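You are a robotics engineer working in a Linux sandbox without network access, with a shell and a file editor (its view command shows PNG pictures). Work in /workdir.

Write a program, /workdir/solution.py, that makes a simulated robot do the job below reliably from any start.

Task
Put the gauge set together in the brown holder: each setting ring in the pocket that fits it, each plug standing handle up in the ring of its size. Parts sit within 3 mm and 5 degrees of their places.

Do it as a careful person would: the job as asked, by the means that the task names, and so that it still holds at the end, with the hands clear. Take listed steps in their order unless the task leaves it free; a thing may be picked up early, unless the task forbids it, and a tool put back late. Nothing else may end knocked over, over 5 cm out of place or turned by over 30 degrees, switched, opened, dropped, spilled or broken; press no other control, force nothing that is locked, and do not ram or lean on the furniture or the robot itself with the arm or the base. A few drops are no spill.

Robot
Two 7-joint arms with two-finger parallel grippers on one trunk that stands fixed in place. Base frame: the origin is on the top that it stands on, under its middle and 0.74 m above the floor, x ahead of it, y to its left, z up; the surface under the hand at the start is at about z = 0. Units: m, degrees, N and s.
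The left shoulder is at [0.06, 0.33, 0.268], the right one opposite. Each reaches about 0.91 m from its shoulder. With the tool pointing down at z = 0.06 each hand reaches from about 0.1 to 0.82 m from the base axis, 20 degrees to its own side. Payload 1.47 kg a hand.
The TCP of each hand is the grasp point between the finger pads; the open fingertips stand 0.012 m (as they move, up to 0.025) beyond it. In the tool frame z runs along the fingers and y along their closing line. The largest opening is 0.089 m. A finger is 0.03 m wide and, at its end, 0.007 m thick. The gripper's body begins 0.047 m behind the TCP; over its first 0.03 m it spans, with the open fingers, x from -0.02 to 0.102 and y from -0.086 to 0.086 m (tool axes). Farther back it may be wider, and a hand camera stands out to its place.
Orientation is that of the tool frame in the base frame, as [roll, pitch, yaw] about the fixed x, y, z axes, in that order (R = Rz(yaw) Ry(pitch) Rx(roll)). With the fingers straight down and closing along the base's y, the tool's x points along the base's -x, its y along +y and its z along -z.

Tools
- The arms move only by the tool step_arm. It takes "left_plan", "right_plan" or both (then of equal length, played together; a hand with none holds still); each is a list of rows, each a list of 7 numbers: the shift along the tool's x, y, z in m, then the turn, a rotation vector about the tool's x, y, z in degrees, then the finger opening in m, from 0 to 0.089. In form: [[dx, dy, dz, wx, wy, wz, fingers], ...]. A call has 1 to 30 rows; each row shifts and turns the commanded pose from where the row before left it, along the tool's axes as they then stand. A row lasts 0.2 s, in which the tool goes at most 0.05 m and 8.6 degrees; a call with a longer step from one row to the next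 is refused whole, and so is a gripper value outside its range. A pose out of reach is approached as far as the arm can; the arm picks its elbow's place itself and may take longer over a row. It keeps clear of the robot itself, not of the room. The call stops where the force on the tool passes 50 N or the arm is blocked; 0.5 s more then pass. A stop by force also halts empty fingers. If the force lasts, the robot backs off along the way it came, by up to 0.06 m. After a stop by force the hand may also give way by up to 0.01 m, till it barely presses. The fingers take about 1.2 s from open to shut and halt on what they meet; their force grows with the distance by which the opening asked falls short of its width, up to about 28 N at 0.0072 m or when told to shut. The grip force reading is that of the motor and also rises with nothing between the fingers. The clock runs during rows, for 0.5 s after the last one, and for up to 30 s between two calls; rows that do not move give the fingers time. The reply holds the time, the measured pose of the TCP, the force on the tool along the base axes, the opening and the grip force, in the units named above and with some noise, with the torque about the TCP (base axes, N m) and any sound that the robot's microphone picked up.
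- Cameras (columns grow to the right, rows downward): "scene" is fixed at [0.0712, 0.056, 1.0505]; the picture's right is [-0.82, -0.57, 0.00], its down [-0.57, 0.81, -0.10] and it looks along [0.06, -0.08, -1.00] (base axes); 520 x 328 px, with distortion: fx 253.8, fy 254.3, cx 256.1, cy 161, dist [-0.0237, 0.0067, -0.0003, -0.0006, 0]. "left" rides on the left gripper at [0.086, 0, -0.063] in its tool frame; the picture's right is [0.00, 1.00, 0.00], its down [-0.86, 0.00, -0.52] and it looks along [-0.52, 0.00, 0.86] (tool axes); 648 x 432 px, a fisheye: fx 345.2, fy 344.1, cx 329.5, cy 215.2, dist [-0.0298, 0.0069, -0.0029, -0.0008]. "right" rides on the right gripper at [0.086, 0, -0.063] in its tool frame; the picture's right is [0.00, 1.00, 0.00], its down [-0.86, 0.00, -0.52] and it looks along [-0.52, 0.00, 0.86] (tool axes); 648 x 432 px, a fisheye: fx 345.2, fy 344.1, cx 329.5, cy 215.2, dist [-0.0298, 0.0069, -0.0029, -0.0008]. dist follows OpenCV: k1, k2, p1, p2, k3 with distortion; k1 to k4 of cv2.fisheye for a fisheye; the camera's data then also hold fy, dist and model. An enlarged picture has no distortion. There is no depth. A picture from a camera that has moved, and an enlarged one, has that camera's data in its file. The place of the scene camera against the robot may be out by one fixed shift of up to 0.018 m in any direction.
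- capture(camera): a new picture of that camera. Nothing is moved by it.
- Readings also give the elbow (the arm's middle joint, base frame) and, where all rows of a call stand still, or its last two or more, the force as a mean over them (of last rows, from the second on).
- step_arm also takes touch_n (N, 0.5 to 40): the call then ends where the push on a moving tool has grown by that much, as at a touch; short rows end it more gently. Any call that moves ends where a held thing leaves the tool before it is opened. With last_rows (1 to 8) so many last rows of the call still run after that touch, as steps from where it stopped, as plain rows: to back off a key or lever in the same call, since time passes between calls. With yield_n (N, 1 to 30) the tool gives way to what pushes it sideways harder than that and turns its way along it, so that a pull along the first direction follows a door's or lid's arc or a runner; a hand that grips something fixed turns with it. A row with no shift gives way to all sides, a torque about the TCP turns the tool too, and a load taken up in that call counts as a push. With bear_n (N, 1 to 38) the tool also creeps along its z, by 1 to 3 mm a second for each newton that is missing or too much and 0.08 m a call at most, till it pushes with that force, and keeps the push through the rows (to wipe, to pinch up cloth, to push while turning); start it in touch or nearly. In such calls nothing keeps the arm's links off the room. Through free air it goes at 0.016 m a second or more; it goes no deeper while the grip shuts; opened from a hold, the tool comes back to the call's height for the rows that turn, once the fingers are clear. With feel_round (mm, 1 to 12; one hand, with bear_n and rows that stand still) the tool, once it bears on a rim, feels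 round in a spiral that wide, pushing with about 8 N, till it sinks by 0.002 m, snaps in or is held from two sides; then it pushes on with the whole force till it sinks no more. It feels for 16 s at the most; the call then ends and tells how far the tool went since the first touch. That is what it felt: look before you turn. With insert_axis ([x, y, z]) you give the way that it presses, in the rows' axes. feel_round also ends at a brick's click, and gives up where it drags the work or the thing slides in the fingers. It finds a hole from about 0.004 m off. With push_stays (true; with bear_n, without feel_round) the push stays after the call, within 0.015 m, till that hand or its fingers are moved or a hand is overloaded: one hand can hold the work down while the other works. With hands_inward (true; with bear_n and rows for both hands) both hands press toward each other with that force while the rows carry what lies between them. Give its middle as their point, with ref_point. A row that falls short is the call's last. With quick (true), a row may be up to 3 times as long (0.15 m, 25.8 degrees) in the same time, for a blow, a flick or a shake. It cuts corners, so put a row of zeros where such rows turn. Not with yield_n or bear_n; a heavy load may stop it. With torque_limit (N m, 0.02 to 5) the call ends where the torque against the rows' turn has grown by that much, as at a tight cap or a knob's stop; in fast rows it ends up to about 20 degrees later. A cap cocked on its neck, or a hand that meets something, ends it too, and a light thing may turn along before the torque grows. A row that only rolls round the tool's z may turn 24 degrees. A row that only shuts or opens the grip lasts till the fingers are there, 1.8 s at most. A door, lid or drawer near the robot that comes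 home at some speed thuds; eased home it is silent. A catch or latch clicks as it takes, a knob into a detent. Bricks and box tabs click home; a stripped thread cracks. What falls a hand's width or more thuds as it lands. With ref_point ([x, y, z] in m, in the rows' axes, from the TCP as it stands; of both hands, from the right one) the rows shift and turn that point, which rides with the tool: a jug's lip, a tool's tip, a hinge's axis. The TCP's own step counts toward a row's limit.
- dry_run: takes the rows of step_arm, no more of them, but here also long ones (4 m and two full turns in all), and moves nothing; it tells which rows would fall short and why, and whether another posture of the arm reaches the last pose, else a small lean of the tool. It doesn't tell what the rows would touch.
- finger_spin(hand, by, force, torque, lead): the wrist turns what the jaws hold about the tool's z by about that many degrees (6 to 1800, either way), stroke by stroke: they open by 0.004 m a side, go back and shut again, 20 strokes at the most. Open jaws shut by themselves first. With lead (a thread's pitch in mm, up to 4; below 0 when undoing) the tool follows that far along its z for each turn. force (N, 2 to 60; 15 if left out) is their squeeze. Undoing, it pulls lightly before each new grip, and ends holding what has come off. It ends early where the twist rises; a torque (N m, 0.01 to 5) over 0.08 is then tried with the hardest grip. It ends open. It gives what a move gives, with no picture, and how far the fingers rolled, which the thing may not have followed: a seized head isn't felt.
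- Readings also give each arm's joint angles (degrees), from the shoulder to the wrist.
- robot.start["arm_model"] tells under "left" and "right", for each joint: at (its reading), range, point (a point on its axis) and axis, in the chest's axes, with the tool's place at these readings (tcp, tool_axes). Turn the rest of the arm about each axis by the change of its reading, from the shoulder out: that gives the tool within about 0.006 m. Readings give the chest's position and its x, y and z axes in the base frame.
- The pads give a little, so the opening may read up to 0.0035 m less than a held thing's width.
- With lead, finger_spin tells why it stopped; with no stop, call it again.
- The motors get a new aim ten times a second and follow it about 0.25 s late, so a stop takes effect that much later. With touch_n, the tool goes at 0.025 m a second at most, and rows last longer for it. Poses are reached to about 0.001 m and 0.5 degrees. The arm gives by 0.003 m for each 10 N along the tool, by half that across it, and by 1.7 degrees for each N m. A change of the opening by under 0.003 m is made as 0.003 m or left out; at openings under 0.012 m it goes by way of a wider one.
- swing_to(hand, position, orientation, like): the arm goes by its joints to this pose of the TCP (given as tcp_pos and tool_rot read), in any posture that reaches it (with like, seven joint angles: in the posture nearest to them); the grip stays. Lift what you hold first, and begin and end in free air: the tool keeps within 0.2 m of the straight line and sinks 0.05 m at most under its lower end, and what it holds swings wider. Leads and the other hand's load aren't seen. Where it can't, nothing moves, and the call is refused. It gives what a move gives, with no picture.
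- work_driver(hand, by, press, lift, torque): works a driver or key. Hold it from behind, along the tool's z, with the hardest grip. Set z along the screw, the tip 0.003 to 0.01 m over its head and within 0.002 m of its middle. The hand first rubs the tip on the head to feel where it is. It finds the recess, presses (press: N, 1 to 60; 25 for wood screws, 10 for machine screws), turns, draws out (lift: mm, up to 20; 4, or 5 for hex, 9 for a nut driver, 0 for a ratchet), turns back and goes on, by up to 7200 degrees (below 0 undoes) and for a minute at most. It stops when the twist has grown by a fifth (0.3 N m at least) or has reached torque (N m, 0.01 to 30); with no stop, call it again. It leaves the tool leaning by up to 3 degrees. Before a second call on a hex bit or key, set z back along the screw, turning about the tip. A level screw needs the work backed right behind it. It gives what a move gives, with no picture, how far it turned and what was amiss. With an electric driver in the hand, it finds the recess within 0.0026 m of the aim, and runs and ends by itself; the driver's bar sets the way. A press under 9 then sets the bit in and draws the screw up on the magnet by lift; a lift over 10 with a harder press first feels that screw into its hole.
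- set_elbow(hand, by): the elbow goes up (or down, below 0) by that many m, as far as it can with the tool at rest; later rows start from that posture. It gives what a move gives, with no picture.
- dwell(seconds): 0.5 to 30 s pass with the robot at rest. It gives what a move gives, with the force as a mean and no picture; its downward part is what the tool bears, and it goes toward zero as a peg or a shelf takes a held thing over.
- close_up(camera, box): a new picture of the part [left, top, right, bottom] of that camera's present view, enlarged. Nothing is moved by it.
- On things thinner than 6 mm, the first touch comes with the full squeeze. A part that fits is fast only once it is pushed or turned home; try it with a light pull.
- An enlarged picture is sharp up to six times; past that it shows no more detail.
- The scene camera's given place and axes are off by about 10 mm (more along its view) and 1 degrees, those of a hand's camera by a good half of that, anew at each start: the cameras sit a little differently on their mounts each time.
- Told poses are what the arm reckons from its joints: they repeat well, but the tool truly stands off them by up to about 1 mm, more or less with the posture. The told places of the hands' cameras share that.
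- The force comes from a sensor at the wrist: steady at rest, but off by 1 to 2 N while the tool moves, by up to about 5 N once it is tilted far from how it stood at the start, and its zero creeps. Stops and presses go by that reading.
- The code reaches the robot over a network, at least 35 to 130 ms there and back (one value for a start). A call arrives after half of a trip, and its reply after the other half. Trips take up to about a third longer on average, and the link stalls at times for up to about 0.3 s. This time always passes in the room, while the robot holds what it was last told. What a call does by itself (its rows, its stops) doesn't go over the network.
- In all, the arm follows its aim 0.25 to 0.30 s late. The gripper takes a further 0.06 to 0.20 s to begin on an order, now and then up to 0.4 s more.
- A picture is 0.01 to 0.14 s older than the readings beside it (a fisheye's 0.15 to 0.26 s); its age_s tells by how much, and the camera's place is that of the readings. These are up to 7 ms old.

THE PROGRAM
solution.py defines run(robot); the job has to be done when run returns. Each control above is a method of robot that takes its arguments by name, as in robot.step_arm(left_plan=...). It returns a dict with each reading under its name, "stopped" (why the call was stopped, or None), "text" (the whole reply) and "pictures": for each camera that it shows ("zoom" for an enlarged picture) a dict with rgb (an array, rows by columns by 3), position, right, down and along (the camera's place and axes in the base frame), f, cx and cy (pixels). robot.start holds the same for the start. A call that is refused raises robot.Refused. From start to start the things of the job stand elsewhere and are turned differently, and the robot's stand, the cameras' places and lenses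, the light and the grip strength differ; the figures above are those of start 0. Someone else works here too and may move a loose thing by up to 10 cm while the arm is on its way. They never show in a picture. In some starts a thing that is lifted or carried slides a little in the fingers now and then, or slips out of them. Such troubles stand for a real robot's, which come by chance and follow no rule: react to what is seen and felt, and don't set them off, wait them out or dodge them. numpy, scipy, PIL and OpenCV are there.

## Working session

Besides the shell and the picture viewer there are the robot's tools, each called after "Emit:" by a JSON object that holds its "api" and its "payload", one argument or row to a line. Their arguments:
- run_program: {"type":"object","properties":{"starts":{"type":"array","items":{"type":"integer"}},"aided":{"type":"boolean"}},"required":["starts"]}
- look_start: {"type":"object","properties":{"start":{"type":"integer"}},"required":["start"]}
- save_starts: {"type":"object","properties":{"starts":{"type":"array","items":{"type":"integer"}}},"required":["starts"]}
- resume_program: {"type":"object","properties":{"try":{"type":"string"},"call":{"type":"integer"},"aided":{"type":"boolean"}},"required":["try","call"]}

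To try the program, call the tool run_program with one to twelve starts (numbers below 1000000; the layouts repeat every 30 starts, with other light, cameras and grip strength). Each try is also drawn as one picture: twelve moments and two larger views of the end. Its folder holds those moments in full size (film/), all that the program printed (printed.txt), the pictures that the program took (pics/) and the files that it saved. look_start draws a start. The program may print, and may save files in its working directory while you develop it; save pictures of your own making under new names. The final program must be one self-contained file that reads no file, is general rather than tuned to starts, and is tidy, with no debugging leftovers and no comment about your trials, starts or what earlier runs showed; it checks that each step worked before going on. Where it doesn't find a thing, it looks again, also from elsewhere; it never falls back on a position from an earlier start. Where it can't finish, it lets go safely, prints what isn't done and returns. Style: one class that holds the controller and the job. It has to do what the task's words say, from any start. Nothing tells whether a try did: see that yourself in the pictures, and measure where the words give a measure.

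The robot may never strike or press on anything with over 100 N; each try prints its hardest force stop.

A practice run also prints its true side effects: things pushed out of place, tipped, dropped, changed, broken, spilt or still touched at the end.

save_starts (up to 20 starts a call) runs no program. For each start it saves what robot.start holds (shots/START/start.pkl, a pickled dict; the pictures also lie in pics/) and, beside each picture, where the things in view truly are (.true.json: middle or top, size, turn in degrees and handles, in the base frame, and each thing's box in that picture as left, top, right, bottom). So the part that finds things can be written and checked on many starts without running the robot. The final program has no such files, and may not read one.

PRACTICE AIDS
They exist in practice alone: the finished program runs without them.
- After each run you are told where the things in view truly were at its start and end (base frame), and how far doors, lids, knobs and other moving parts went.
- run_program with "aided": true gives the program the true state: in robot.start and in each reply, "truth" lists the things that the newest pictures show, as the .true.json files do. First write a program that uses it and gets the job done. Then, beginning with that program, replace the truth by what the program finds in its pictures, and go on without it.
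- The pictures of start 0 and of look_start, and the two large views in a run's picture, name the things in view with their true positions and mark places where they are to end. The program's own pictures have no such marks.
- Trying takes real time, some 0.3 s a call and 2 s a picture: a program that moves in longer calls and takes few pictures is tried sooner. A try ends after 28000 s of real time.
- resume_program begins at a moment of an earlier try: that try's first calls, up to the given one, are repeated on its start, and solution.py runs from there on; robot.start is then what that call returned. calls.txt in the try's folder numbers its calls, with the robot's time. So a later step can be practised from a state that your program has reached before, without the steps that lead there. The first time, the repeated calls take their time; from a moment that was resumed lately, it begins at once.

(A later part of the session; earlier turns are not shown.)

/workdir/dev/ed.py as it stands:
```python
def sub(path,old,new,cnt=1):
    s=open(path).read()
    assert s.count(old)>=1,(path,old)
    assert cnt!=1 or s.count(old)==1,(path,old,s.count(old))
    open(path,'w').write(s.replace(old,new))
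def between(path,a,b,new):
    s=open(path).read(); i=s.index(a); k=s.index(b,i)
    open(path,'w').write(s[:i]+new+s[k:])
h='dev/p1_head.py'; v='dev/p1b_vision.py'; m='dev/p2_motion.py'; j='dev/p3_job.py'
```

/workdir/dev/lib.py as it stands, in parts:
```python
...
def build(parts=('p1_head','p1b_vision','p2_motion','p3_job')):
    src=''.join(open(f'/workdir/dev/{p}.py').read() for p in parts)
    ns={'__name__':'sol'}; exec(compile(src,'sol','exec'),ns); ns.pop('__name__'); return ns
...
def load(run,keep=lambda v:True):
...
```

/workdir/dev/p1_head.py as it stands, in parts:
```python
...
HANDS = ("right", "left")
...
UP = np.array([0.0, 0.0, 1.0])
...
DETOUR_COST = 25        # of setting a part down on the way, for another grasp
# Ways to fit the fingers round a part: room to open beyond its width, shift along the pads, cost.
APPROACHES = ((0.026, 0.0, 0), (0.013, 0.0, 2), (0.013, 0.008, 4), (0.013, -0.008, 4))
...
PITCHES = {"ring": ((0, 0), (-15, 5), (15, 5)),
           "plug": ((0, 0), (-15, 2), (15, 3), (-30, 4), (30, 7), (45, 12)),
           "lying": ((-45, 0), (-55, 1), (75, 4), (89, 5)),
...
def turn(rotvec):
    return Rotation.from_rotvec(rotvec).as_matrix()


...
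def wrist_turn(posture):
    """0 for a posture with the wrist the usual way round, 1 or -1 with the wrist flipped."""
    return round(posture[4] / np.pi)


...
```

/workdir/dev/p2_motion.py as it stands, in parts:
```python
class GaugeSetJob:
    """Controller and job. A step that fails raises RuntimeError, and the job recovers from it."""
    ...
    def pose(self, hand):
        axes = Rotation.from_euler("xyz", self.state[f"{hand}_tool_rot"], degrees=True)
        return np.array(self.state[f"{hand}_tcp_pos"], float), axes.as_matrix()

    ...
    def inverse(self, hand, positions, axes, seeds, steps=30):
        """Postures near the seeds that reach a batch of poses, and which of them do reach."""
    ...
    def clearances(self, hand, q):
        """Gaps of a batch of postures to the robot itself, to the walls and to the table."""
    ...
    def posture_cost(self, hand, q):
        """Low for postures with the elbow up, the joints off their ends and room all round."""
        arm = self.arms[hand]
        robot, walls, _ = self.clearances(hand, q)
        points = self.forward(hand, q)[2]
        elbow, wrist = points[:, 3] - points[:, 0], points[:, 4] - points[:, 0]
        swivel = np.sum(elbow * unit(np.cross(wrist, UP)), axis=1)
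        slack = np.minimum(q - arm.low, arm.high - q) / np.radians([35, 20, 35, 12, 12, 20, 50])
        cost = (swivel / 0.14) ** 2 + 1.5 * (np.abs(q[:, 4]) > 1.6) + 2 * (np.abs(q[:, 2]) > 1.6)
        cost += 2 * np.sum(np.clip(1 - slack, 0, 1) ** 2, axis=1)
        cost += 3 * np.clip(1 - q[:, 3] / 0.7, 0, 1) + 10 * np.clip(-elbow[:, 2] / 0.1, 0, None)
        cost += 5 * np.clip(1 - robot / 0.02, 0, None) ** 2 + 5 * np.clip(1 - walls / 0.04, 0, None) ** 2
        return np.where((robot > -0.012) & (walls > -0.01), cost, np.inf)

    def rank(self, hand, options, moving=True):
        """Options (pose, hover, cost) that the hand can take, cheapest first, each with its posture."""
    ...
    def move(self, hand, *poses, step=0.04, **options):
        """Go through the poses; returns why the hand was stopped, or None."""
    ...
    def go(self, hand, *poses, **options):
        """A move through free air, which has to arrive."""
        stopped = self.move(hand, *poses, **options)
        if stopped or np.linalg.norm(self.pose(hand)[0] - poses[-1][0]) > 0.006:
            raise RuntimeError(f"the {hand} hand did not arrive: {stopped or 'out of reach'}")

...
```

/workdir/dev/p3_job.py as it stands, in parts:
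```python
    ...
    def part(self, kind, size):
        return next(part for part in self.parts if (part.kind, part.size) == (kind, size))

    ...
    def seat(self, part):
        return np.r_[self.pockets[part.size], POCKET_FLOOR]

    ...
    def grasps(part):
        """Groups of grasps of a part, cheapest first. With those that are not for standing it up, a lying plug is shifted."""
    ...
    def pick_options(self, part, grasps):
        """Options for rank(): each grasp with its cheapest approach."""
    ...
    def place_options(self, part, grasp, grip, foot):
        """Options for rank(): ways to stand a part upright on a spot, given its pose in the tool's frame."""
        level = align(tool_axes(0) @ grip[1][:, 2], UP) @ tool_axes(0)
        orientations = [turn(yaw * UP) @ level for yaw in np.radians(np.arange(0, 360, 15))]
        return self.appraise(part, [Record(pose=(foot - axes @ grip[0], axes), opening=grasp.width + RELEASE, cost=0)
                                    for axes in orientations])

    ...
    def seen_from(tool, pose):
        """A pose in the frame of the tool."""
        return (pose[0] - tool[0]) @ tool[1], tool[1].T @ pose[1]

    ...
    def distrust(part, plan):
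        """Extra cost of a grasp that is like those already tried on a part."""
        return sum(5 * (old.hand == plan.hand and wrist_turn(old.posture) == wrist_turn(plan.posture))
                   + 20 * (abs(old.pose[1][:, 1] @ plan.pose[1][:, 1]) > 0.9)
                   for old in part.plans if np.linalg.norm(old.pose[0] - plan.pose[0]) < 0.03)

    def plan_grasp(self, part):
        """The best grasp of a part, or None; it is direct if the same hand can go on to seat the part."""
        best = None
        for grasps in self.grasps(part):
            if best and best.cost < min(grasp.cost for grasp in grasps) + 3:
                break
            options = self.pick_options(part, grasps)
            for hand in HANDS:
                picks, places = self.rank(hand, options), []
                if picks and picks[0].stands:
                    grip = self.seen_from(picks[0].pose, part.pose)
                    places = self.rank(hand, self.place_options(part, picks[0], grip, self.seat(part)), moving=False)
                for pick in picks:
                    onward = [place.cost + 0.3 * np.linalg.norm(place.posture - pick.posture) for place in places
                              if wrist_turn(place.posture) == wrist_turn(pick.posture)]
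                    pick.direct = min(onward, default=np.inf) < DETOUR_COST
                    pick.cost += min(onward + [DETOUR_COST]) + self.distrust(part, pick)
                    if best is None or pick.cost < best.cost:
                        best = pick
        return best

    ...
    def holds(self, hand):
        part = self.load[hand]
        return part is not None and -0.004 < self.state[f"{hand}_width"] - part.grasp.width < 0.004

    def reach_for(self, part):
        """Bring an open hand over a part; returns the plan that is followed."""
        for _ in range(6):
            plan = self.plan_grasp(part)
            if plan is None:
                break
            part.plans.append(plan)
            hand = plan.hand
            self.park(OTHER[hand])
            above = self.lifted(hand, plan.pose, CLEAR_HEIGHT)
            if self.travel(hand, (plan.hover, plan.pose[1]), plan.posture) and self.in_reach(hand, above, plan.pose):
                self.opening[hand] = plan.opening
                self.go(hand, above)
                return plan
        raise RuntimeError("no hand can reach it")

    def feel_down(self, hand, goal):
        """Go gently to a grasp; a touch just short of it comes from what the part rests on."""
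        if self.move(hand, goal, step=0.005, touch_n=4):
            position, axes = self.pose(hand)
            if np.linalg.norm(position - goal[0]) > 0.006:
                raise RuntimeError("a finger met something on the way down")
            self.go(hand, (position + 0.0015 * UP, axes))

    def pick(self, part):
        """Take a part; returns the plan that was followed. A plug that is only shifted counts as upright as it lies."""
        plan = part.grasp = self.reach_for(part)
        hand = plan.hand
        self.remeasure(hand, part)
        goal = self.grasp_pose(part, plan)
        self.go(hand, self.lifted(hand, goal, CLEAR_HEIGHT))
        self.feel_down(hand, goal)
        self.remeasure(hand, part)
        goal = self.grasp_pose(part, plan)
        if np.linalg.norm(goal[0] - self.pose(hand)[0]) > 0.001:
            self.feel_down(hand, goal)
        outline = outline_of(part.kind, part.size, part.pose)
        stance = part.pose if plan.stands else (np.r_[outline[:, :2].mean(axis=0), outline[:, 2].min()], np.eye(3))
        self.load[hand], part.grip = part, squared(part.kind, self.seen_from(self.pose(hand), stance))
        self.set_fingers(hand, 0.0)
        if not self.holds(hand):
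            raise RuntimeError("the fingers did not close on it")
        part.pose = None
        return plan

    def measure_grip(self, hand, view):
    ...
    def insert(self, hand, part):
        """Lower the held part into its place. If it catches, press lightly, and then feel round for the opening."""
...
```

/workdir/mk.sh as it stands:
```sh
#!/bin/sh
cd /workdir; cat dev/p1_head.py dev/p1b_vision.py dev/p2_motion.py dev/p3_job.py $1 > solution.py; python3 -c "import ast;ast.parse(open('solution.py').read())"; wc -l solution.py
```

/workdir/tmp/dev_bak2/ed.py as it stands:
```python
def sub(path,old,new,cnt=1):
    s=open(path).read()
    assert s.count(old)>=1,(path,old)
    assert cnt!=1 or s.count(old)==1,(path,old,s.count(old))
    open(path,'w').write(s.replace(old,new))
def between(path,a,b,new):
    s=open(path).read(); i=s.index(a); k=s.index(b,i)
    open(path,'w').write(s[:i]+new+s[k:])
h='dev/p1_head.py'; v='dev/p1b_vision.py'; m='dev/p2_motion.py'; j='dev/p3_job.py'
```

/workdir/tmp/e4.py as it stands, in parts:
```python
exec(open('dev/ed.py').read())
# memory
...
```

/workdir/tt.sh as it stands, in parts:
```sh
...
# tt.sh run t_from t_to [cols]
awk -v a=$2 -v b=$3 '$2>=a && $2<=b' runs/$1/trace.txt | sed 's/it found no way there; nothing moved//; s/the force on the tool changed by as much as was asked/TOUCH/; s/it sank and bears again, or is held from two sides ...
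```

```bash
cd /workdir; n=$(grep -n "assemble the 25 mm plug" runs/022_start57/trace.txt | head -1 | cut -d: -f1); tail -n +$n runs/022_start57/trace.txt | head -60 | sed 's/it found no way there; nothing moved//; s/  */ /g' | cut -c1-260
```

```text
462 610.1 assemble the 25 mm plug
462 610.1 plan_grasp -> right cost 14.3 direct True stands True w 0.016 open 0.042 aside 0.0 z [-0.48 0.13 -0.87] q [-20. -26. 2. 145. -1. 91. -4.]
468 618.7 measure plug4 q0.91 sh[0.9 1. ] at [149.6, -373.8, -0.1] tilt 0.0 err [-2.4, 1.2, -0.1] true tilt 0 size [0.025, 0.025]
470 621.2 step_arm right {'touch_n': 4} [154.7, -374.6, 106.2] F [-0.3, 0.3, 0.8] w 0.0415 [] 
471 621.2 measure plug4 q0.90 sh[0.88 1. ] at [149.6, -373.9, 0.2] tilt 0.0 err [-2.4, 1.1, 0.2] true tilt 0 size [0.025, 0.025]
472 622.1 step_arm right {'touch_n': 4} [154.7, -374.6, 106.3] F [-0.3, 0.3, 0.7] w 0.0415 [] 
473 623.7 !! the fingers did not close on it
473 623.7 recover 
476 626.7 recover 
476 626.7 assemble the 25 mm plug
476 626.7 search [ 0.14969093 -0.37344716 0.00023254]
504 664.7 inspect plug 1.52 [154.8, -373.8, 54.0] [0. 0. 1.]
510 669.0 measure plug4 q0.96 sh[1. 1.] at [149.7, -374.5, 0.2] tilt 0.0 err [-2.3, 0.5, 0.2] true tilt 0 size [0.025, 0.025]
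510 669.0 measure plug0 q0.69 sh[0.9 1. ] at [156.7, -374.4, 5.3] tilt 0.0 err [4.7, 0.6, 5.3] true tilt 0 size [0.025, 0.025]
510 669.0 measure plug1 q0.71 sh[0.95 0.81] at [160.1, -374.4, -0.5] tilt 16.4 err [-1.8, 0.4, -1.9] true tilt 0 size [0.025, 0.025]
510 669.0 measure plug2 q0.87 sh[1. 1.] at [154.3, -374.6, 7.8] tilt 6.1 err [6.1, 0.6, 7.6] true tilt 0 size [0.025, 0.025]
510 669.0 measure plug3 q0.86 sh[1. 1.] at [151.3, -374.5, 1.3] tilt 0.0 err [-0.7, 0.5, 1.3] true tilt 0 size [0.025, 0.025]
510 669.0 measure plug4 q0.97 sh[1. 1.] at [149.6, -374.5, 0.1] tilt 0.0 err [-2.4, 0.5, 0.1] true tilt 0 size [0.025, 0.025]
510 669.0 evidence 0 0.03
510 669.0 evidence 1 0.02
510 669.0 evidence 2 0.13
510 669.0 evidence 3 0.05
510 669.0 evidence 4 0.46
510 669.0 plan_grasp -> right cost 19.5 direct True stands True w 0.016 open 0.042 aside 0.0 z [-0.19 0.18 -0.97] q [ 56. -31. -66. 136. 160. -72. -131.]
514 680.1 dry right hand would fall short: row 4 (row 4: the arm would meet the robot's body; short by 0.01 m and 0.0 degrees; no clear posture reaches the last pose from here; it does with the tool turned by [-11.0, 10.0, 4.0] degrees about th
514 680.1 plan_grasp -> right cost 29.5 direct True stands True w 0.016 open 0.029 aside -0.008 z [-0.48 -0.14 -0.87] q [ 9. -28. -9. 146. -11. 91. -11.]
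516 689.1 dry right hand would fall short: row 3, 4 (row 3: the arm would meet the robot's body; short by 0.004 m and 0.0 degrees; no clear posture reaches the last pose from here)
516 689.1 plan_grasp -> right cost 31.6 direct True stands True w 0.016 open 0.029 aside 0.008 z [-0.14 0.48 -0.87] q [ -12. 4. -40. 130. -167. -76. 14.]
519 699.4 dry right hand would fall short: row 3, 4 (row 3: the arm would meet the robot's body; short by 0.007 m and 0.0 degrees; no clear posture reaches the last pose from here; it does with the tool turned by [-7.0, 25.0, 15.0] degrees abou
519 699.4 plan_grasp -> right cost 43.3 direct True stands True w 0.016 open 0.042 aside 0.0 z [-0.25 0.06 -0.97] q [-107. -34. 67. 136. -156. -74. 136.]
521 706.7 dry right hand would fall short: row 3 (row 3: the arm would meet the robot's body; short by 0.023 m and 0.0 degrees; no clear posture reaches the last pose from here; it does with the tool turned by [14.0, -3.0, -4.0] degrees about t
521 706.7 plan_grasp -> right cost 45.0 direct True stands True w 0.016 open 0.042 aside 0.0 z [-0.19 0.18 -0.97] q [ 56. -31. -66. 136. 160. -72. -131.]
524 721.4 dry right hand would fall short: row 4 (row 4: the arm would meet the robot's body; short by 0.01 m and 0.0 degrees; no clear posture reaches the last pose from here; it does with the tool turned by [-11.0, 10.0, 4.0] degrees about th
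524 721.4 plan_grasp -> right cost 54.5 direct True stands True w 0.016 open 0.029 aside -0.008 z [-0.48 -0.14 -0.87] q [ 9. -28. -9. 146. -11. 91. -11.]
526 730.6 dry right hand would fall short: row 3, 4 (row 3: the arm would meet the robot's body; short by 0.004 m and 0.0 degrees; no clear posture reaches the last pose from here)
526 730.6 !! no hand can reach it
526 730.6 recover 
526 730.6 recover 
526 730.6 assemble the 25 mm plug
526 730.6 plan_grasp -> right cost 60.9 direct True stands True w 0.016 open 0.029 aside -0.008 z [-0.14 0.48 -0.87] q [-60. -30. 9. 148. 14. 91. 16.]
528 736.9 dry right hand would fall short: row 3, 4 (row 3: the arm would meet the robot's body; short by 0.007 m and 0.0 degrees; no clear posture reaches the last pose from here; it does with the tool turned by [-7.0, 25.0, 15.0] degrees abou
528 736.9 plan_grasp -> right cost 68.5 direct True stands True w 0.016 open 0.042 aside 0.0 z [-0.25 0.06 -0.97] q [-107. -34. 67. 136. -156. -74. 136.]
531 747.6 dry right hand would fall short: row 3 (row 3: the arm would meet the robot's body; short by 0.023 m and 0.0 degrees; no clear posture reaches the last pose from here; it does with the tool turned by [14.0, -3.0, -4.0] degrees about t
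531 747.6 plan_grasp -> right cost 70.0 direct True stands True w 0.016 open 0.042 aside 0.0 z [-0.19 0.18 -0.97] q [ 56. -31. -66. 136. 160. -72. -131.]
534 762.0 dry right hand would fall short: row 4 (row 4: the arm would meet the robot's body; short by 0.01 m and 0.0 degrees; no clear posture reaches the last pose from here; it does with the tool turned by [-11.0, 10.0, 4.0] degrees about th
534 762.0 plan_grasp -> right cost 84.5 direct True stands True w 0.016 open 0.029 aside -0.008 z [-0.48 -0.14 -0.87] q [ 9. -28. -9. 146. -11. 91. -11.]
536 770.7 dry right hand would fall short: row 3, 4 (row 3: the arm would meet the robot's body; short by 0.004 m and 0.0 degrees; no clear posture reaches the last pose from here)
536 770.7 plan_grasp -> right cost 86.6 direct True stands True w 0.016 open 0.029 aside 0.008 z [-0.14 0.48 -0.87] q [ -12. 4. -40. 130. -167. -76. 14.]
539 779.6 dry right hand would fall short: row 3, 4 (row 3: the arm would meet the robot's body; short by 0.007 m and 0.0 degrees; no clear posture reaches the last pose from here; it does with the tool turned by [-7.0, 25.0, 15.0] degrees abou
539 779.6 plan_grasp -> right cost 93.8 direct True stands True w 0.016 open 0.042 aside 0.0 z [-0.25 0.06 -0.97] q [ 69. -33. -67. 136. 155. -75. -146.]
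542 791.5 dry right hand would fall short: row 4 (row 4: the arm would meet the robot's body; short by 0.01 m and 0.0 degrees; no clear posture reaches the last pose from here; it does with the tool turned by [14.0, -3.0, -4.0] degrees about th
542 791.5 !! no hand can reach it
542 791.5 recover 
542 791.5 recover 
542 791.5 assemble the 25 mm plug
542 791.5 plan_grasp -> right cost 98.9 direct True stands True w 0.016 open 0.042 aside 0.0 z [-0.19 0.18 -0.97] q [ 56. -31. -66. 136. 160. -72. -131.]
544 795.5 dry right hand would fall short: row 4 (row 4: the arm would meet the robot's body; short by 0.01 m and 0.0 degrees; no clear posture reaches the last pose from here; it does with the tool turned by [-11.0, 10.0, 4.0] degrees about th
544 795.5 plan_grasp -> right cost 109.5 direct True stands True w 0.016 open 0.029 aside -0.008 z [-0.48 -0.14 -0.87] q [ 9. -28. -9. 146. -11. 91. -11.]
546 802.9 dry right hand would fall short: row 3, 4 (row 3: the arm would meet the robot's body; short by 0.004 m and 0.0 degrees; no clear posture reaches the last pose from here)
546 802.9 plan_grasp -> right cost 111.6 direct True stands True w 0.016 open 0.029 aside 0.008 z [-0.14 0.48 -0.87] q [ -12. 4. -40. 130. -167. -76. 14.]
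```

```bash
cd /workdir && n=$(grep -n "assemble the 25 mm plug" runs/022_start81/trace.txt | head -1 | cut -d: -f1); tail -n +$n runs/022_start81/trace.txt | grep -v " evidence " | awk '!($3=="measure" && $1==last && ++n>1) {print} $1!=last{n=0} {last=$1}' | sed 's/it found no way there; nothing moved//; s/the force on the tool changed by as much as was asked/TOUCH/; s/it sank and bears again, or is held from two sides/SANK/; s/ size \[[^]]*\]//; s/  */ /g' | cut -c1-200 | head -130
```

```text
484 662.0 assemble the 25 mm plug
484 662.0 plan_grasp -> right cost 1.3 direct True stands True w 0.016 open 0.042 aside 0.0 z [-0. -0. -1.] q [-21. -7. 6. 128. 1. 58. -71.]
490 669.4 measure plug4 q0.91 sh[0.9 1. ] at [472.7, -437.4, 0.2] tilt 0.0 err [-1.3, -0.4, 0.2] true tilt 0
492 673.4 step_arm right {'touch_n': 4} [472.9, -437.4, 64.6] F [0.7, -0.7, 0.2] w 0.0422 [] 
493 673.4 measure plug4 q0.95 sh[1. 1.] at [472.6, -437.6, 0.4] tilt 0.0 err [-1.4, -0.6, 0.4] true tilt 0
494 675.5 pick -> right cost 1.3 direct True q [-18. 8. 4. 138. -1. 34. -70.] w 0.016 grip [-0.3, -0.0, 64.2]
497 677.4 low_path -> True 1.0 [-14. -53. -1. 162. -1. 72. -60.]
498 680.2 step_arm right {} [363.7, -412.0, 158.6] F [1.0, -0.6, -0.1] w 0.0 9 (right hand): the held thing left the tool ['heard: thud'] 
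498 680.2 !! the right hand did not arrive: stopped in row 9 (right hand): the held thing left the tool; the commanded pose is now the measured one
498 680.2 recover 
499 682.1 recover 
499 682.1 assemble the 25 mm plug
499 682.1 search [ 0.3637421 -0.41247077 0.09442692]
525 709.7 inspect plug 1.57 [356.8, -364.2, 9.0] [-0.5 0.9 0. ]
531 713.7 measure plug4 q0.86 sh[0.95 1. ] at [386.2, -403.2, 15.2] tilt 95.5 err [-1.2, -0.6, 0.8] true tilt 95
531 713.7 measure plug0 q0.83 sh[0.88 1. ] at [387.4, -402.0, 17.1] tilt 95.0 err [-0.1, 0.7, 3.1] true tilt 95
531 713.7 plan_grasp -> right cost 11.4 direct True stands True w 0.016 open 0.029 aside -0.008 z [ 0.42 -0.5 -0.76] q [ 19. -53. 10. 176. -40. 53. 99.]
537 725.1 measure plug4 q0.88 sh[1. 1.] at [385.9, -401.9, 14.6] tilt 95.1 err [-1.4, 0.8, 0.5] true tilt 95
539 731.0 step_arm right {'touch_n': 4} [352.0, -360.8, 34.3] F [0.2, -1.7, 0.4] w 0.0289 19 (right hand): TOUCH [] 
541 732.0 measure plug4 q0.87 sh[1. 1.] at [385.4, -402.7, 14.8] tilt 95.3 err [-1.9, 0.1, 0.6] true tilt 95
542 733.4 step_arm right {'touch_n': 4} [351.7, -360.9, 34.7] F [0.2, -1.5, -0.2] w 0.0289 2 (right hand): TOUCH [] 
544 736.1 pick -> right cost 11.4 direct True q [-14. -9. 22. 169. -96. 31. 150.] w 0.0171 grip [27.4, 0.0, 50.7]
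546 738.0 step_arm right {} [350.9, -360.9, 123.4] F [-0.1, -1.5, -0.2] w 0.0 6 (right hand): the held thing left the tool [] 
546 738.0 !! the right hand did not arrive: stopped in row 6 (right hand): the held thing left the tool; the commanded pose is now the measured one
546 738.0 recover 
547 739.6 recover 
547 739.6 assemble the 25 mm plug
547 739.6 search [ 0.38559699 -0.40195017 0.10253303]
552 744.8 inspect plug 1.46 [349.6, -360.0, 9.0] [-0.7 0.7 0. ]
558 748.5 measure plug4 q0.88 sh[1. 1.] at [386.0, -396.1, 14.7] tilt 95.0 err [-2.6, 1.0, 0.6] true tilt 95
558 748.5 measure plug0 q0.66 sh[0.69 1. ] at [386.0, -393.8, 7.4] tilt 90.4 err [-2.9, 3.3, -3.9] true tilt 95
558 748.5 plan_grasp -> right cost 31.1 direct False stands False w 0.025 open 0.051 aside 0.0 z [-0. -0. -1.] q [-11. -24. 1. 152. 1. 52. 43.]
564 757.0 measure plug4 q0.82 sh[0.93 0.94] at [386.4, -396.1, 14.5] tilt 94.8 err [-2.3, 0.9, 0.6] true tilt 95
566 762.5 step_arm right {'touch_n': 4} [379.8, -386.5, 29.1] F [1.0, -0.6, 0.4] w 0.0505 [] 
567 762.5 measure plug4 q0.55 sh[0.64 0.67] at [384.8, -393.9, 14.0] tilt 94.7 err [-4.1, 3.0, 0.1] true tilt 95
568 764.3 step_arm right {'touch_n': 4} [377.4, -384.4, 29.1] F [1.1, -0.7, 0.5] w 0.0505 [] 
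569 766.2 pick -> right cost 31.1 direct False q [-11. -2. 2. 159. 0. 23. 43.] w 0.0243 grip [-22.7, 0.0, 33.4]
569 766.2 set_aside right
571 768.0 step_arm right {} [377.2, -383.9, 128.4] F [0.9, -0.9, 0.6] w 0.0 6 (right hand): the held thing left the tool [] 
571 768.0 !! the right hand did not arrive: stopped in row 6 (right hand): the held thing left the tool; the commanded pose is now the measured one
571 768.0 !! the right hand did not arrive: stopped in row 6 (right hand): the held thing left the tool; the commanded pose is now the measured one
571 768.0 recover 
572 769.8 recover 
572 769.8 assemble the 25 mm plug
572 769.8 search [ 0.36365526 -0.3655643 0.09506494]
577 774.6 inspect plug 1.56 [372.5, -381.8, 9.0] [-0.3 1. 0. ]
583 779.0 measure plug4 q0.83 sh[0.9 1. ] at [391.5, -426.6, 14.2] tilt 94.4 err [-2.6, 0.7, -0.5] true tilt 94
583 779.0 measure plug0 q0.56 sh[0.67 1. ] at [391.3, -424.5, 6.9] tilt 89.8 err [-3.3, 2.8, -5.0] true tilt 94
583 779.0 plan_grasp -> right cost 35.6 direct False stands False w 0.025 open 0.051 aside 0.0 z [-0. -0. -1.] q [-16. -21. 2. 149. 1. 52. 53.]
589 787.4 measure plug4 q0.77 sh[0.81 1. ] at [391.6, -426.4, 14.0] tilt 94.3 err [-2.6, 0.9, -0.6] true tilt 94
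591 793.7 step_arm right {'touch_n': 4} [387.2, -415.5, 29.6] F [1.5, -0.9, 0.4] w 0.0509 [] 
592 793.7 measure plug4 q0.76 sh[0.94 0.58] at [391.9, -426.5, 14.0] tilt 93.4 err [-2.5, 0.8, -0.1] true tilt 94
593 796.5 pick -> right cost 35.6 direct False q [-17. 1. 2. 156. 0. 23. 53.] w 0.0243 grip [-23.0, 0.0, 32.2]
593 796.5 set_aside right
596 798.5 low_path -> True 0.2 [ 24. 1. 17. 127. -0. 52. 56.]
597 802.9 carry -> True q [ 12. 5. 29. 130. -4. 46. 59.]
599 808.0 step_arm right {'touch_n': 2} [402.9, -36.4, 29.5] F [1.2, -1.0, 0.5] w 0.0243 14 (right hand): TOUCH [] 
603 813.2 assemble the 25 mm plug
603 813.2 search [ 0.3806658 -0.03031741 -0.00262626]
608 817.2 inspect plug 1.71 [364.6, -27.2, 9.0] [-1. 0.3 0. ]
614 820.8 measure plug4 q0.73 sh[0.86 1. ] at [414.6, -38.8, 14.2] tilt 94.5 err [-1.2, -1.0, -0.5] true tilt 94
614 820.8 measure plug0 q0.65 sh[0.93 0.97] at [412.9, -37.8, 6.9] tilt 89.8 err [-3.0, -0.1, -5.0] true tilt 94
614 820.8 plan_grasp -> right cost 1.7 direct True stands True w 0.016 open 0.042 aside 0.0 z [ 0.73 -0.2 -0.65] q [ 79. -5. -3. 142. -60. 62. 130.]
620 828.0 measure plug4 q0.90 sh[0.93 1. ] at [414.1, -39.0, 17.1] tilt 95.0 err [-1.6, -1.0, 2.1] true tilt 94
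622 834.3 step_arm right {'touch_n': 4} [355.3, -23.5, 31.4] F [0.0, -2.1, 0.6] w 0.0426 [] 
623 834.3 measure plug4 q0.88 sh[0.9 1. ] at [414.4, -39.2, 15.8] tilt 94.8 err [-1.3, -0.9, 0.9] true tilt 94
624 836.0 step_arm right {'touch_n': 4} [355.0, -22.3, 30.6] F [-0.1, -2.3, 0.5] w 0.0426 [] 
625 837.6 pick -> right cost 1.7 direct True q [ 68. 18. -4. 139. -80. 49. 150.] w 0.016 grip [28.8, -0.0, 56.5]
628 839.6 low_path -> True 0.5 [-13. -7. -32. 133. 17. 94. 25.]
629 844.3 carry -> True q [ 41. -53. -79. 144. -15. 83. 65.]
630 844.3 measure_grip -> [SLID 0.37 0.77] plug4 q0.77 sh[0.88 1. 0.5 ] at [273.1, -390.0, 91.8] tilt 1.0 err [-0.9, -0.4, 0.8] true tilt 3 grip [30.3, 0.6, 61.0] axis [-41.4 -0.2]
630 844.3 measure ring4 q0.85 sh[1. 1.] at [274.0, -392.0, 12.0] tilt 0.0 err [-2.0, -0.0, 0.0] true tilt 0
630 844.3 sits -> True off [0.4, -0.4, 0.0]
630 844.3 sight_seat -> [0.4, -0.4, 0.0]
632 848.7 step_arm right {'touch_n': 3} [281.2, -414.8, 93.3] F [1.9, -0.8, -0.1] w 0.016 9 (right hand): TOUCH [] 
633 851.7 step_arm right {'bear_n': 6} [281.7, -415.6, 91.6] F [1.0, -3.2, 4.4] w 0.016 [] 
634 854.2 step_arm right {'bear_n': 6, 'feel_round': 4} [281.1, -415.1, 84.8] F [2.1, -0.8, 1.8] w 0.016 10 (right hand): SANK [] 
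637 855.9 measure_grip -> [firm 0.79 0.79] plug4 q0.79 sh[0.88 1. 0.56] at [274.7, -392.2, 95.0] tilt 0.2 err [-1.4, 0.8, 0.0] true tilt 4 grip [30.5, 0.4, 61.1] axis [-41.4 -0.2]
637 855.9 measure ring4 q0.85 sh[1. 1.] at [273.8, -390.6, 12.0] tilt 0.0 err [-1.2, 0.4, 0.0] true tilt 0
637 855.9 sits -> True off [0.2, 1.1, 0.0]
637 855.9 sight_seat -> [0.2, 1.1, 0.0]
639 860.2 step_arm right {'touch_n': 3} [279.4, -413.3, 94.1] F [2.0, -1.1, 1.9] w 0.016 8 (right hand): TOUCH [] 
640 863.2 step_arm right {'bear_n': 6} [279.5, -413.5, 93.9] F [1.9, -1.0, 4.4] w 0.016 [] 
641 868.1 step_arm right {'bear_n': 6, 'feel_round': 5} [280.2, -415.1, 81.4] F [1.5, 0.1, 2.0] w 0.016 12 (right hand): SANK [] 
644 869.9 measure_grip -> [firm 0.78 0.78] plug4 q0.78 sh[0.86 1. 0.5 ] at [274.5, -393.9, 95.4] tilt 1.7 err [-1.1, -0.0, 0.3] true tilt 2 grip [30.3, 0.7, 61.0] axis [-41.4 -0.2]
644 869.9 measure ring4 q0.88 sh[1. 1.] at [273.6, -392.2, 12.0] tilt 0.0 err [-1.4, -0.2, 0.0] true tilt 0
644 869.9 sits -> True off [-0.0, -0.6, 0.0]
644 869.9 sight_seat -> [-0.0, -0.6, 0.0]
646 874.4 step_arm right {'touch_n': 3} [280.2, -415.3, 92.5] F [1.9, -1.0, -0.1] w 0.016 10 (right hand): TOUCH [] 
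647 877.4 step_arm right {'bear_n': 6} [280.6, -415.3, 89.0] F [1.9, -1.7, 0.0] w 0.016 [] 
648 885.1 step_arm right {'bear_n': 6, 'feel_round': 6} [281.5, -413.9, 80.4] F [2.5, -0.9, 1.8] w 0.016 12 (right hand): SANK [] 
650 886.8 !! it does not go in
650 886.8 recover 
650 886.8 set_aside right
651 886.8 low_path -> True 0.3 [ 30. -7. -16. 139. 53. 61. 57.]
652 891.2 carry -> True q [108. -37. -84. 145. 17. 33. 85.]
653 891.2 measure_grip -> [firm 0.77 0.82] plug4 q0.77 sh[0.93 1. 0.69] at [380.3, -29.5, 96.7] tilt 0.2 err [-0.6, 1.5, 0.7] true tilt 2 grip [29.3, 0.7, 60.9] axis [-41.4 -0.2]
655 896.3 step_arm right {'touch_n': 2} [387.1, -52.7, 64.2] F [2.0, -0.8, 1.7] w 0.016 12 (right hand): TOUCH [] 
659 901.3 recover 
659 901.3 assemble the 25 mm plug
659 901.3 plan_grasp -> right cost 1.7 direct True stands True w 0.016 open 0.042 aside 0.0 z [-0. 0. -1.] q [ 91. -6. -46. 126. -5. 59. 73.]
665 906.6 measure plug4 q0.97 sh[1. 1.] at [379.9, -30.3, 0.5] tilt 0.0 err [-1.1, -0.3, 0.5] true tilt 0
667 910.6 step_arm right {'touch_n': 4} [380.0, -30.3, 65.9] F [1.2, -0.9, 0.7] w 0.0422 [] 
668 910.6 measure plug4 q0.92 sh[0.95 1. ] at [380.0, -30.3, 0.1] tilt 0.0 err [-1.0, -0.3, 0.1] true tilt 0
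669 912.4 pick -> right cost 1.7 direct True q [ 86. 14. -43. 134. 16. 37. 58.] w 0.016 grip [0.3, -0.0, 65.8]
672 914.4 low_path -> True 1.1 [-14. -53. -2. 161. -2. 72. 46.]
673 918.8 carry -> True q [ 33. -69. -45. 164. -41. 81. 82.]
674 918.8 measure_grip -> [firm 0.94 0.94] plug4 q0.94 sh[1. 1.] at [272.6, -392.5, 95.7] tilt 0.1 err [-2.3, 0.5, -0.3] true tilt 0 grip [0.8, 0.5, 65.6] axis [-0.3 0. ]
674 918.8 measure ring4 q0.93 sh[1. 1.] at [273.5, -391.0, 12.0] tilt 0.0 err [-1.5, 0.0, 0.0] true tilt 0
674 918.8 sits -> True off [-0.1, 0.7, 0.0]
674 918.8 sight_seat -> [-0.1, 0.7, 0.0]
676 920.6 measure_grip -> [firm 0.95 0.96] plug4 q0.95 sh[1. 1.] at [273.4, -390.2, 42.3] tilt 0.1 err [-1.5, 0.8, 0.3] true tilt 0 grip [1.0, 0.2, 65.5] axis [-0.3 0. ]
678 926.2 step_arm right {'touch_n': 3} [273.6, -389.6, 77.7] F [0.9, -0.9, 1.1] w 0.016 18 (right hand): TOUCH [] 
678 926.2 insert -> foot 12.2
683 931.2 measure plug4 q0.91 sh[0.9 1. ] at [273.2, -390.3, 12.3] tilt 0.0 err [-1.8, 0.7, 0.3] true tilt 0
683 931.2 sits -> True off [-0.4, 1.3, 0.3]
683 931.2 final_check 
690 937.2 measure plug0 q0.80 sh[0.79 1. ] at [273.1, -135.6, 12.2] tilt 0.0 err [-1.9, 0.4, 0.2] true tilt 0
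690 937.2 sits -> True off [-2.3, 0.4, 0.2]
695 941.2 measure plug1 q0.98 sh[1. 1.] at [274.2, -190.6, 12.4] tilt 0.0 err [-1.8, 0.4, 0.4] true tilt 0
695 941.2 sits -> True off [-1.1, 0.4, 0.4]
700 944.7 measure plug2 q0.96 sh[1. 1.] at [272.7, -251.6, 12.2] tilt 0.0 err [-2.3, 0.4, 0.2] true tilt 0
700 944.7 sits -> True off [-2.4, 0.5, 0.2]
705 948.2 measure plug3 q0.80 sh[0.76 1. ] at [273.3, -317.6, 12.3] tilt 0.0 err [-1.7, 0.3, 0.3] true tilt 0
705 948.2 sits -> True off [-1.6, 1.6, 0.3]
710 952.3 measure plug4 q0.94 sh[1. 1.] at [272.8, -390.8, 12.0] tilt 0.0 err [-2.2, 0.2, 0.0] true tilt 0
710 952.3 sits -> True off [-0.8, 0.8, 0.0]
711 954.1 real 1064.5288379192352 cpu 147.966157974 rss 299
```

```bash
cd /workdir && cat > tmp/t47.py <<'E'
import sys; sys.path.insert(0,'dev')
from lib import *
ns=build(); globals().update(ns)
st=pickle.load(open('shots/27/start.pkl','rb')); j=GaugeSetJob(Record(start=st,Refused=Exception))
L=pickle.load(open('runs/022_start57/log.pkl','rb'))
j.pockets=L['pockets']; j.terrain=L['terrain']; j.table=L['table']
for p in j.parts: p.pose=(j.seat(p),np.eye(3))
p=j.part('plug',4); p.pose=(np.array([0.1496,-0.3739,0]),turn(np.radians(2)*UP))
for pitch in (0,-15,-30,-45,-55,15,30,45,60,75):
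    ns['PITCHES']['plug']=((pitch,0),)
    g=next(j.grasps(p)); opts=j.pick_options(p,g)
    for h in HANDS:
        R=j.rank(h,opts,moving=False)
        out=[]
        for r in R[:5]:
            q,ok=j.inverse(h,r.pose[0][None],r.pose[1][None],r.posture[None])
            out.append(f"{r.cost:.0f} z{np.round(r.pose[1][:2,2],1)} cl{j.clearances(h,q)[0][0]*1000:.0f} q4 {np.degrees(q[0,3]):.0f}{'F' if wrist_turn(q[0]) else ''}")
        pl=j.rank(h,j.place_options(p,R[0],j.seen_from(R[0].pose,p.pose),j.seat(p)),moving=False) if R else []
        print(pitch,h,len(R),' | '.join(out),' place',[round(x.cost) for x in pl[:2]])
print(np.degrees(j.arms['right'].low),np.degrees(j.arms['right'].high))
E
python3 tmp/t47.py; for r in runs/*_start27; do echo $r; n=$(grep -n "assemble the 25 mm plug" $r/trace.txt | head -1 | cut -d: -f1); tail -n +$n $r/trace.txt | grep "plan_grasp\|pick ->\|dry\|!!" | head -6 | cut -c1-200; done
```

```text
0 right 6 19 z[0. 0.] cl-12 q4 172F | 19 z[0. 0.] cl-12 q4 172F | 21 z[0. 0.] cl-22 q4 174F | 21 z[0. 0.] cl-14 q4 173F | 25 z[0. 0.] cl-12 q4 172F  place [2, 2]
0 left 0   place []
-15 right 15 13 z[-0.3  0.1] cl-2 q4 163F | 13 z[-0.3  0.1] cl-2 q4 164F | 13 z[-0.2  0.1] cl4 q4 163F | 13 z[-0.2  0.1] cl4 q4 163F | 14 z[-0.2  0.2] cl-4 q4 163F  place [0, 0]
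-15 left 0   place []
-30 right 21 10 z[-0.5  0.1] cl-1 q4 174 | 11 z[-0.4  0.2] cl5 q4 174 | 12 z[-0.4  0.3] cl-3 q4 175 | 13 z[-0.5 -0. ] cl-9 q4 176 | 14 z[-0.5  0.1] cl-1 q4 150F  place [0, 0]
-30 left 0   place []
-45 right 21 10 z[-0.7  0.2] cl-0 q4 163 | 10 z[-0.6  0.3] cl6 q4 163 | 11 z[-0.5  0.5] cl-2 q4 163 | 11 z[-0.7 -0. ] cl-8 q4 164 | 12 z[-0.7  0.2] cl-0 q4 141F  place [0, 0]
-45 left 0   place []
-55 right 15 8 z[-0.8  0.2] cl1 q4 156 | 9 z[-0.7  0.4] cl6 q4 155 | 10 z[-0.6  0.6] cl-1 q4 156 | 11 z[-0.8 -0. ] cl-7 q4 157 | 11 z[-0.8  0.2] cl1 q4 134F  place [0, 0]
-55 left 0   place []
15 right 0   place []
15 left 0   place []
30 right 6 21 z[-0.5 -0.1] cl-9 q4 152F | 21 z[-0.5 -0.1] cl-9 q4 176 | 22 z[-0.5 -0.1] cl-9 q4 152F | 22 z[-0.1  0.5] cl-11 q4 153F | 23 z[-0.1  0.5] cl-11 q4 177  place [0, 0]
30 left 0   place []
45 right 21 11 z[-0.7  0.2] cl-0 q4 163 | 11 z[-0.7  0.2] cl-0 q4 140F | 12 z[-0.7  0.2] cl-0 q4 140F | 12 z[-0.6  0.3] cl6 q4 163 | 12 z[-0.6  0.3] cl6 q4 140F  place [1, 1]
45 left 0   place []
60 right 7 10 z[-0.8  0.2] cl1 q4 152 | 10 z[-0.8  0.4] cl6 q4 151 | 12 z[-0.6  0.6] cl-1 q4 152 | 13 z[-0.9 -0. ] cl-7 q4 153 | 14 z[-0.5  0.7] cl-9 q4 132F  place [1, 1]
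60 left 0   place []
75 right 5 10 z[-0.9  0.5] cl7 q4 141 | 10 z[-0.9  0.2] cl1 q4 141 | 11 z[-0.7  0.7] cl-1 q4 142 | 12 z[-1. -0.] cl-7 q4 143 | 13 z[-0.5  0.8] cl-9 q4 144  place [1, 1]
75 left 0   place []
[-175. -116. -175.   -3. -175.  -95. -175.] [175. 118. 175. 181. 175. 178. 175.]
runs/008_start27
runs/009_start27
runs/011_start27
457  606.7    !! the right hand did not arrive: out of reach
463  613.9    dry right hand would fall short: row 3 (row 3: the arm would meet the robot's body; short by 0.041 m and 0.0 degrees; no clear posture reaches the last pose from here; it does with the t
465  615.0    dry right hand would fall short: row 3 (row 3: the arm would meet the robot's body; short by 0.058 m and 0.0 degrees; no clear posture reaches the last pose from here)
474  624.6    pick -> right cost 14.3 direct True q [-24. -30.  -3. 174.  -1.  66.   2.] w 0.0183 grip [25.9, 0.4, 59.3]grep: runs/008_start27/trace.txt: No such file or directory
tail: invalid number of lines: ‘+’
grep: runs/009_start27/trace.txt: No such file or directory
tail: invalid number of lines: ‘+’
```

```bash
cd /workdir && python3 - <<'E'
exec(open('dev/ed.py').read())
between(j,'''        """Extra cost of a grasp that is like those already tried on a part."""''','''    def plan_grasp''','''        """Extra cost of a grasp that is like those already tried on a part where it now is."""
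        cost = 0
        for old in part.plans:
            if np.linalg.norm(old.pose[0] - plan.pose[0]) < 0.03:
                agreement = np.sum(old.pose[1] * plan.pose[1], axis=0)
                same_posture = old.hand == plan.hand and wrist_turn(old.posture) == wrist_turn(plan.posture)
                cost += 20 * old.taken * (abs(agreement[1]) > 0.9) + (5 + 15 * same_posture) * (agreement.min() > 0.98)
                cost += 2 * same_posture
        return cost

''')
sub(j,'''            part.plans.append(plan)
            hand = plan.hand''','''            part.plans.append(plan)
            hand, plan.taken = plan.hand, False''')
sub(j,'''        if self.move(hand, goal, step=0.005, touch_n=4):
            position, axes = self.pose(hand)
            if np.linalg.norm(position - goal[0]) > 0.006:
                raise RuntimeError("a finger met something on the way down")
            self.go(hand, (position + 0.0015 * UP, axes))
''','''        touched = self.move(hand, goal, step=0.005, touch_n=4)
        position, axes = self.pose(hand)
        if np.linalg.norm(position - goal[0]) > 0.006:
            raise RuntimeError("a finger met something on the way down" if touched else "the arm does not get down to it")
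        if touched:
            self.go(hand, (position + 0.0015 * UP, axes))
''')
sub(h,'''"plug": ((0, 0), (-15, 2), (15, 3), (-30, 4), (30, 7), (45, 12)),''','''"plug": ((0, 0), (-15, 2), (15, 3), (-30, 4), (-45, 6), (30, 7), (-55, 9), (45, 12)),''')
sub(m,'''        cost += 3 * np.clip(1 - q[:, 3] / 0.7, 0, 1) + 10 * np.clip(-elbow[:, 2] / 0.1, 0, None)
''','''        cost += 3 * np.clip(1 - q[:, 3] / 0.7, 0, 1) + 20 * np.clip(q[:, 3] - 2.92, 0, None)
        cost += 10 * np.clip(-elbow[:, 2] / 0.1, 0, None)
''')
E
grep -n "plans\|taken" dev/p3_job.py dev/p2_motion.py
```

```text
dev/p3_job.py:90:        """Keep a part's pose; its first place is taken out of the map of other things. A raised plug is in its stand."""
dev/p3_job.py:213:        for old in part.plans:
dev/p3_job.py:217:                cost += 20 * old.taken * (abs(agreement[1]) > 0.9) + (5 + 15 * same_posture) * (agreement.min() > 0.98)
dev/p3_job.py:278:            part.plans.append(plan)
dev/p3_job.py:279:            hand, plan.taken = plan.hand, False
dev/p2_motion.py:25:                             tries=0, plans=[], doubted=False, done=False)
dev/p2_motion.py:375:        """Mark where a view shows the bare table. The walls are taken to stand at its edges."""
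```

```bash
cd /workdir && python3 - <<'E'
exec(open('dev/ed.py').read())
between(j,'''        cost = 0
        for old in part.plans:''','''    def plan_grasp''','''        cost = 0
        for old in part.plans:
            if np.linalg.norm(old.pose[0] - plan.pose[0]) < 0.03:
                agreement = np.sum(old.pose[1] * plan.pose[1], axis=0)
                same_way = old.hand == plan.hand and wrist_turn(old.posture) == wrist_turn(plan.posture)
                cost += np.dot(BLAME[old.outcome], [same_way, agreement.min() > 0.98, abs(agreement[1]) > 0.9])
        return cost

''')
sub(j,'''            hand, plan.taken = plan.hand, False''','''            hand, plan.outcome = plan.hand, "unreached"''')
between(j,'''    def feel_down''','''    def pick(self''','''    def feel_down(self, plan, goal):
        """Go gently to a grasp; a touch just short of it comes from what the part rests on."""
        touched = self.move(plan.hand, goal, step=0.005, touch_n=4)
        position, axes = self.pose(plan.hand)
        if np.linalg.norm(position - goal[0]) > 0.006:
            plan.outcome = "obstructed" if touched else "unreached"
            raise RuntimeError(f"the grasp was {plan.outcome}")
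        if touched:
            self.go(plan.hand, (position + 0.0015 * UP, axes))

''')
sub(j,"self.feel_down(hand, goal)","self.feel_down(plan, goal)",2)
sub(j,'''        if not self.holds(hand):
            raise RuntimeError("the fingers did not close on it")
        part.pose = None
''','''        if not self.holds(hand):
            plan.outcome = "obstructed"
            raise RuntimeError("the fingers did not close on it")
        part.pose, plan.outcome = None, "held"
''')
sub(j,'''raise RuntimeError(f"the grasp was {plan.outcome}")''','''raise RuntimeError("a finger met something on the way down" if touched else "the arm does not get down to it")''')
sub(h,'''# Ways to fit the fingers''','''# By a grasp's outcome: the cost of using its arm and wrist again, its orientation, and its closing line.
BLAME = {"unreached": (2, 15, 0), "obstructed": (2, 5, 20), "held": (0, 4, 0)}
# Ways to fit the fingers''')
E
./mk.sh dev/trace.py
cat > tmp/t48.py <<'E'
import sys; sys.path.insert(0,'dev')
from lib import *
ns=build(); globals().update(ns)
st=pickle.load(open('shots/27/start.pkl','rb')); j=GaugeSetJob(Record(start=st,Refused=Exception))
L=pickle.load(open('runs/022_start57/log.pkl','rb'))
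j.pockets=L['pockets']; j.terrain=L['terrain']; j.table=L['table']
for p in j.parts: p.pose=(j.seat(p),np.eye(3))
p=j.part('plug',4); p.pose=(np.array([0.1496,-0.3739,0]),turn(np.radians(2)*UP))
for k in range(12):
    r=j.plan_grasp(p); r.outcome='unreached'; p.plans.append(r); h=r.hand
    q,ok=j.inverse(h,r.pose[0][None],r.pose[1][None],r.posture[None])
    print(f"{r.cost:.0f} z{np.round(r.pose[1][:,2],2)} pitch {np.degrees(np.arcsin(r.pose[1][2,0])):.0f} aside {r.aside} open {r.opening:.3f} cl{j.clearances(h,q)[0][0]*1000:.0f} q {np.round(np.degrees(q[0]))}")
E
python3 tmp/t48.py
```

```text
1652 solution.py
16 z[-0.69  0.16 -0.71] pitch -45 aside 0.0 open 0.042 cl-0 q [ -1.  -9. -18. 163.  -6.  71.   0.]
19 z[-0.25  0.06 -0.97] pitch -15 aside 0.0 open 0.042 cl-2 q [  66.  -29.  -72.  164.  147.  -47. -139.]
19 z[-0.62  0.33 -0.71] pitch -45 aside 0.0 open 0.042 cl6 q [ -5.  -9. -24. 163.  -3.  71.   3.]
19 z[-0.23  0.12 -0.97] pitch -15 aside 0.0 open 0.042 cl4 q [-114.  -28.   72.  163. -149.  -46.  135.]
21 z[-0.52  0.48 -0.71] pitch -45 aside 0.0 open 0.042 cl-2 q [-25.  -9. -12. 163.   3.  70.   5.]
21 z[-0.19  0.18 -0.97] pitch -15 aside 0.0 open 0.042 cl-4 q [  52.  -28.  -71.  163.  152.  -44. -127.]
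23 z[-0.26 -0.01 -0.97] pitch -15 aside 0.0 open 0.042 cl-10 q [ -99.  -29.   70.  164. -153.  -44.  121.]
24 z[-0.49  0.11 -0.87] pitch -30 aside 0.0 open 0.042 cl-1 q [ -5. -31. -18. 174. -13.  67.   4.]
26 z[-0.71 -0.02 -0.71] pitch -45 aside 0.0 open 0.042 cl-8 q [  8. -10. -18. 164. -11.  71.  -2.]
27 z[-0.44  0.23 -0.87] pitch -30 aside 0.0 open 0.042 cl5 q [ -80.   22.   60.  150.  162.  -50. -154.]
27 z[-0.37  0.34 -0.87] pitch -30 aside 0.0 open 0.042 cl-3 q [  19.   23.  -63.  152. -156.  -52.  155.]
30 z[-0.5  -0.02 -0.87] pitch -30 aside 0.0 open 0.042 cl-9 q [ -40.   14.   34.  151.  165.  -48. -174.]
```

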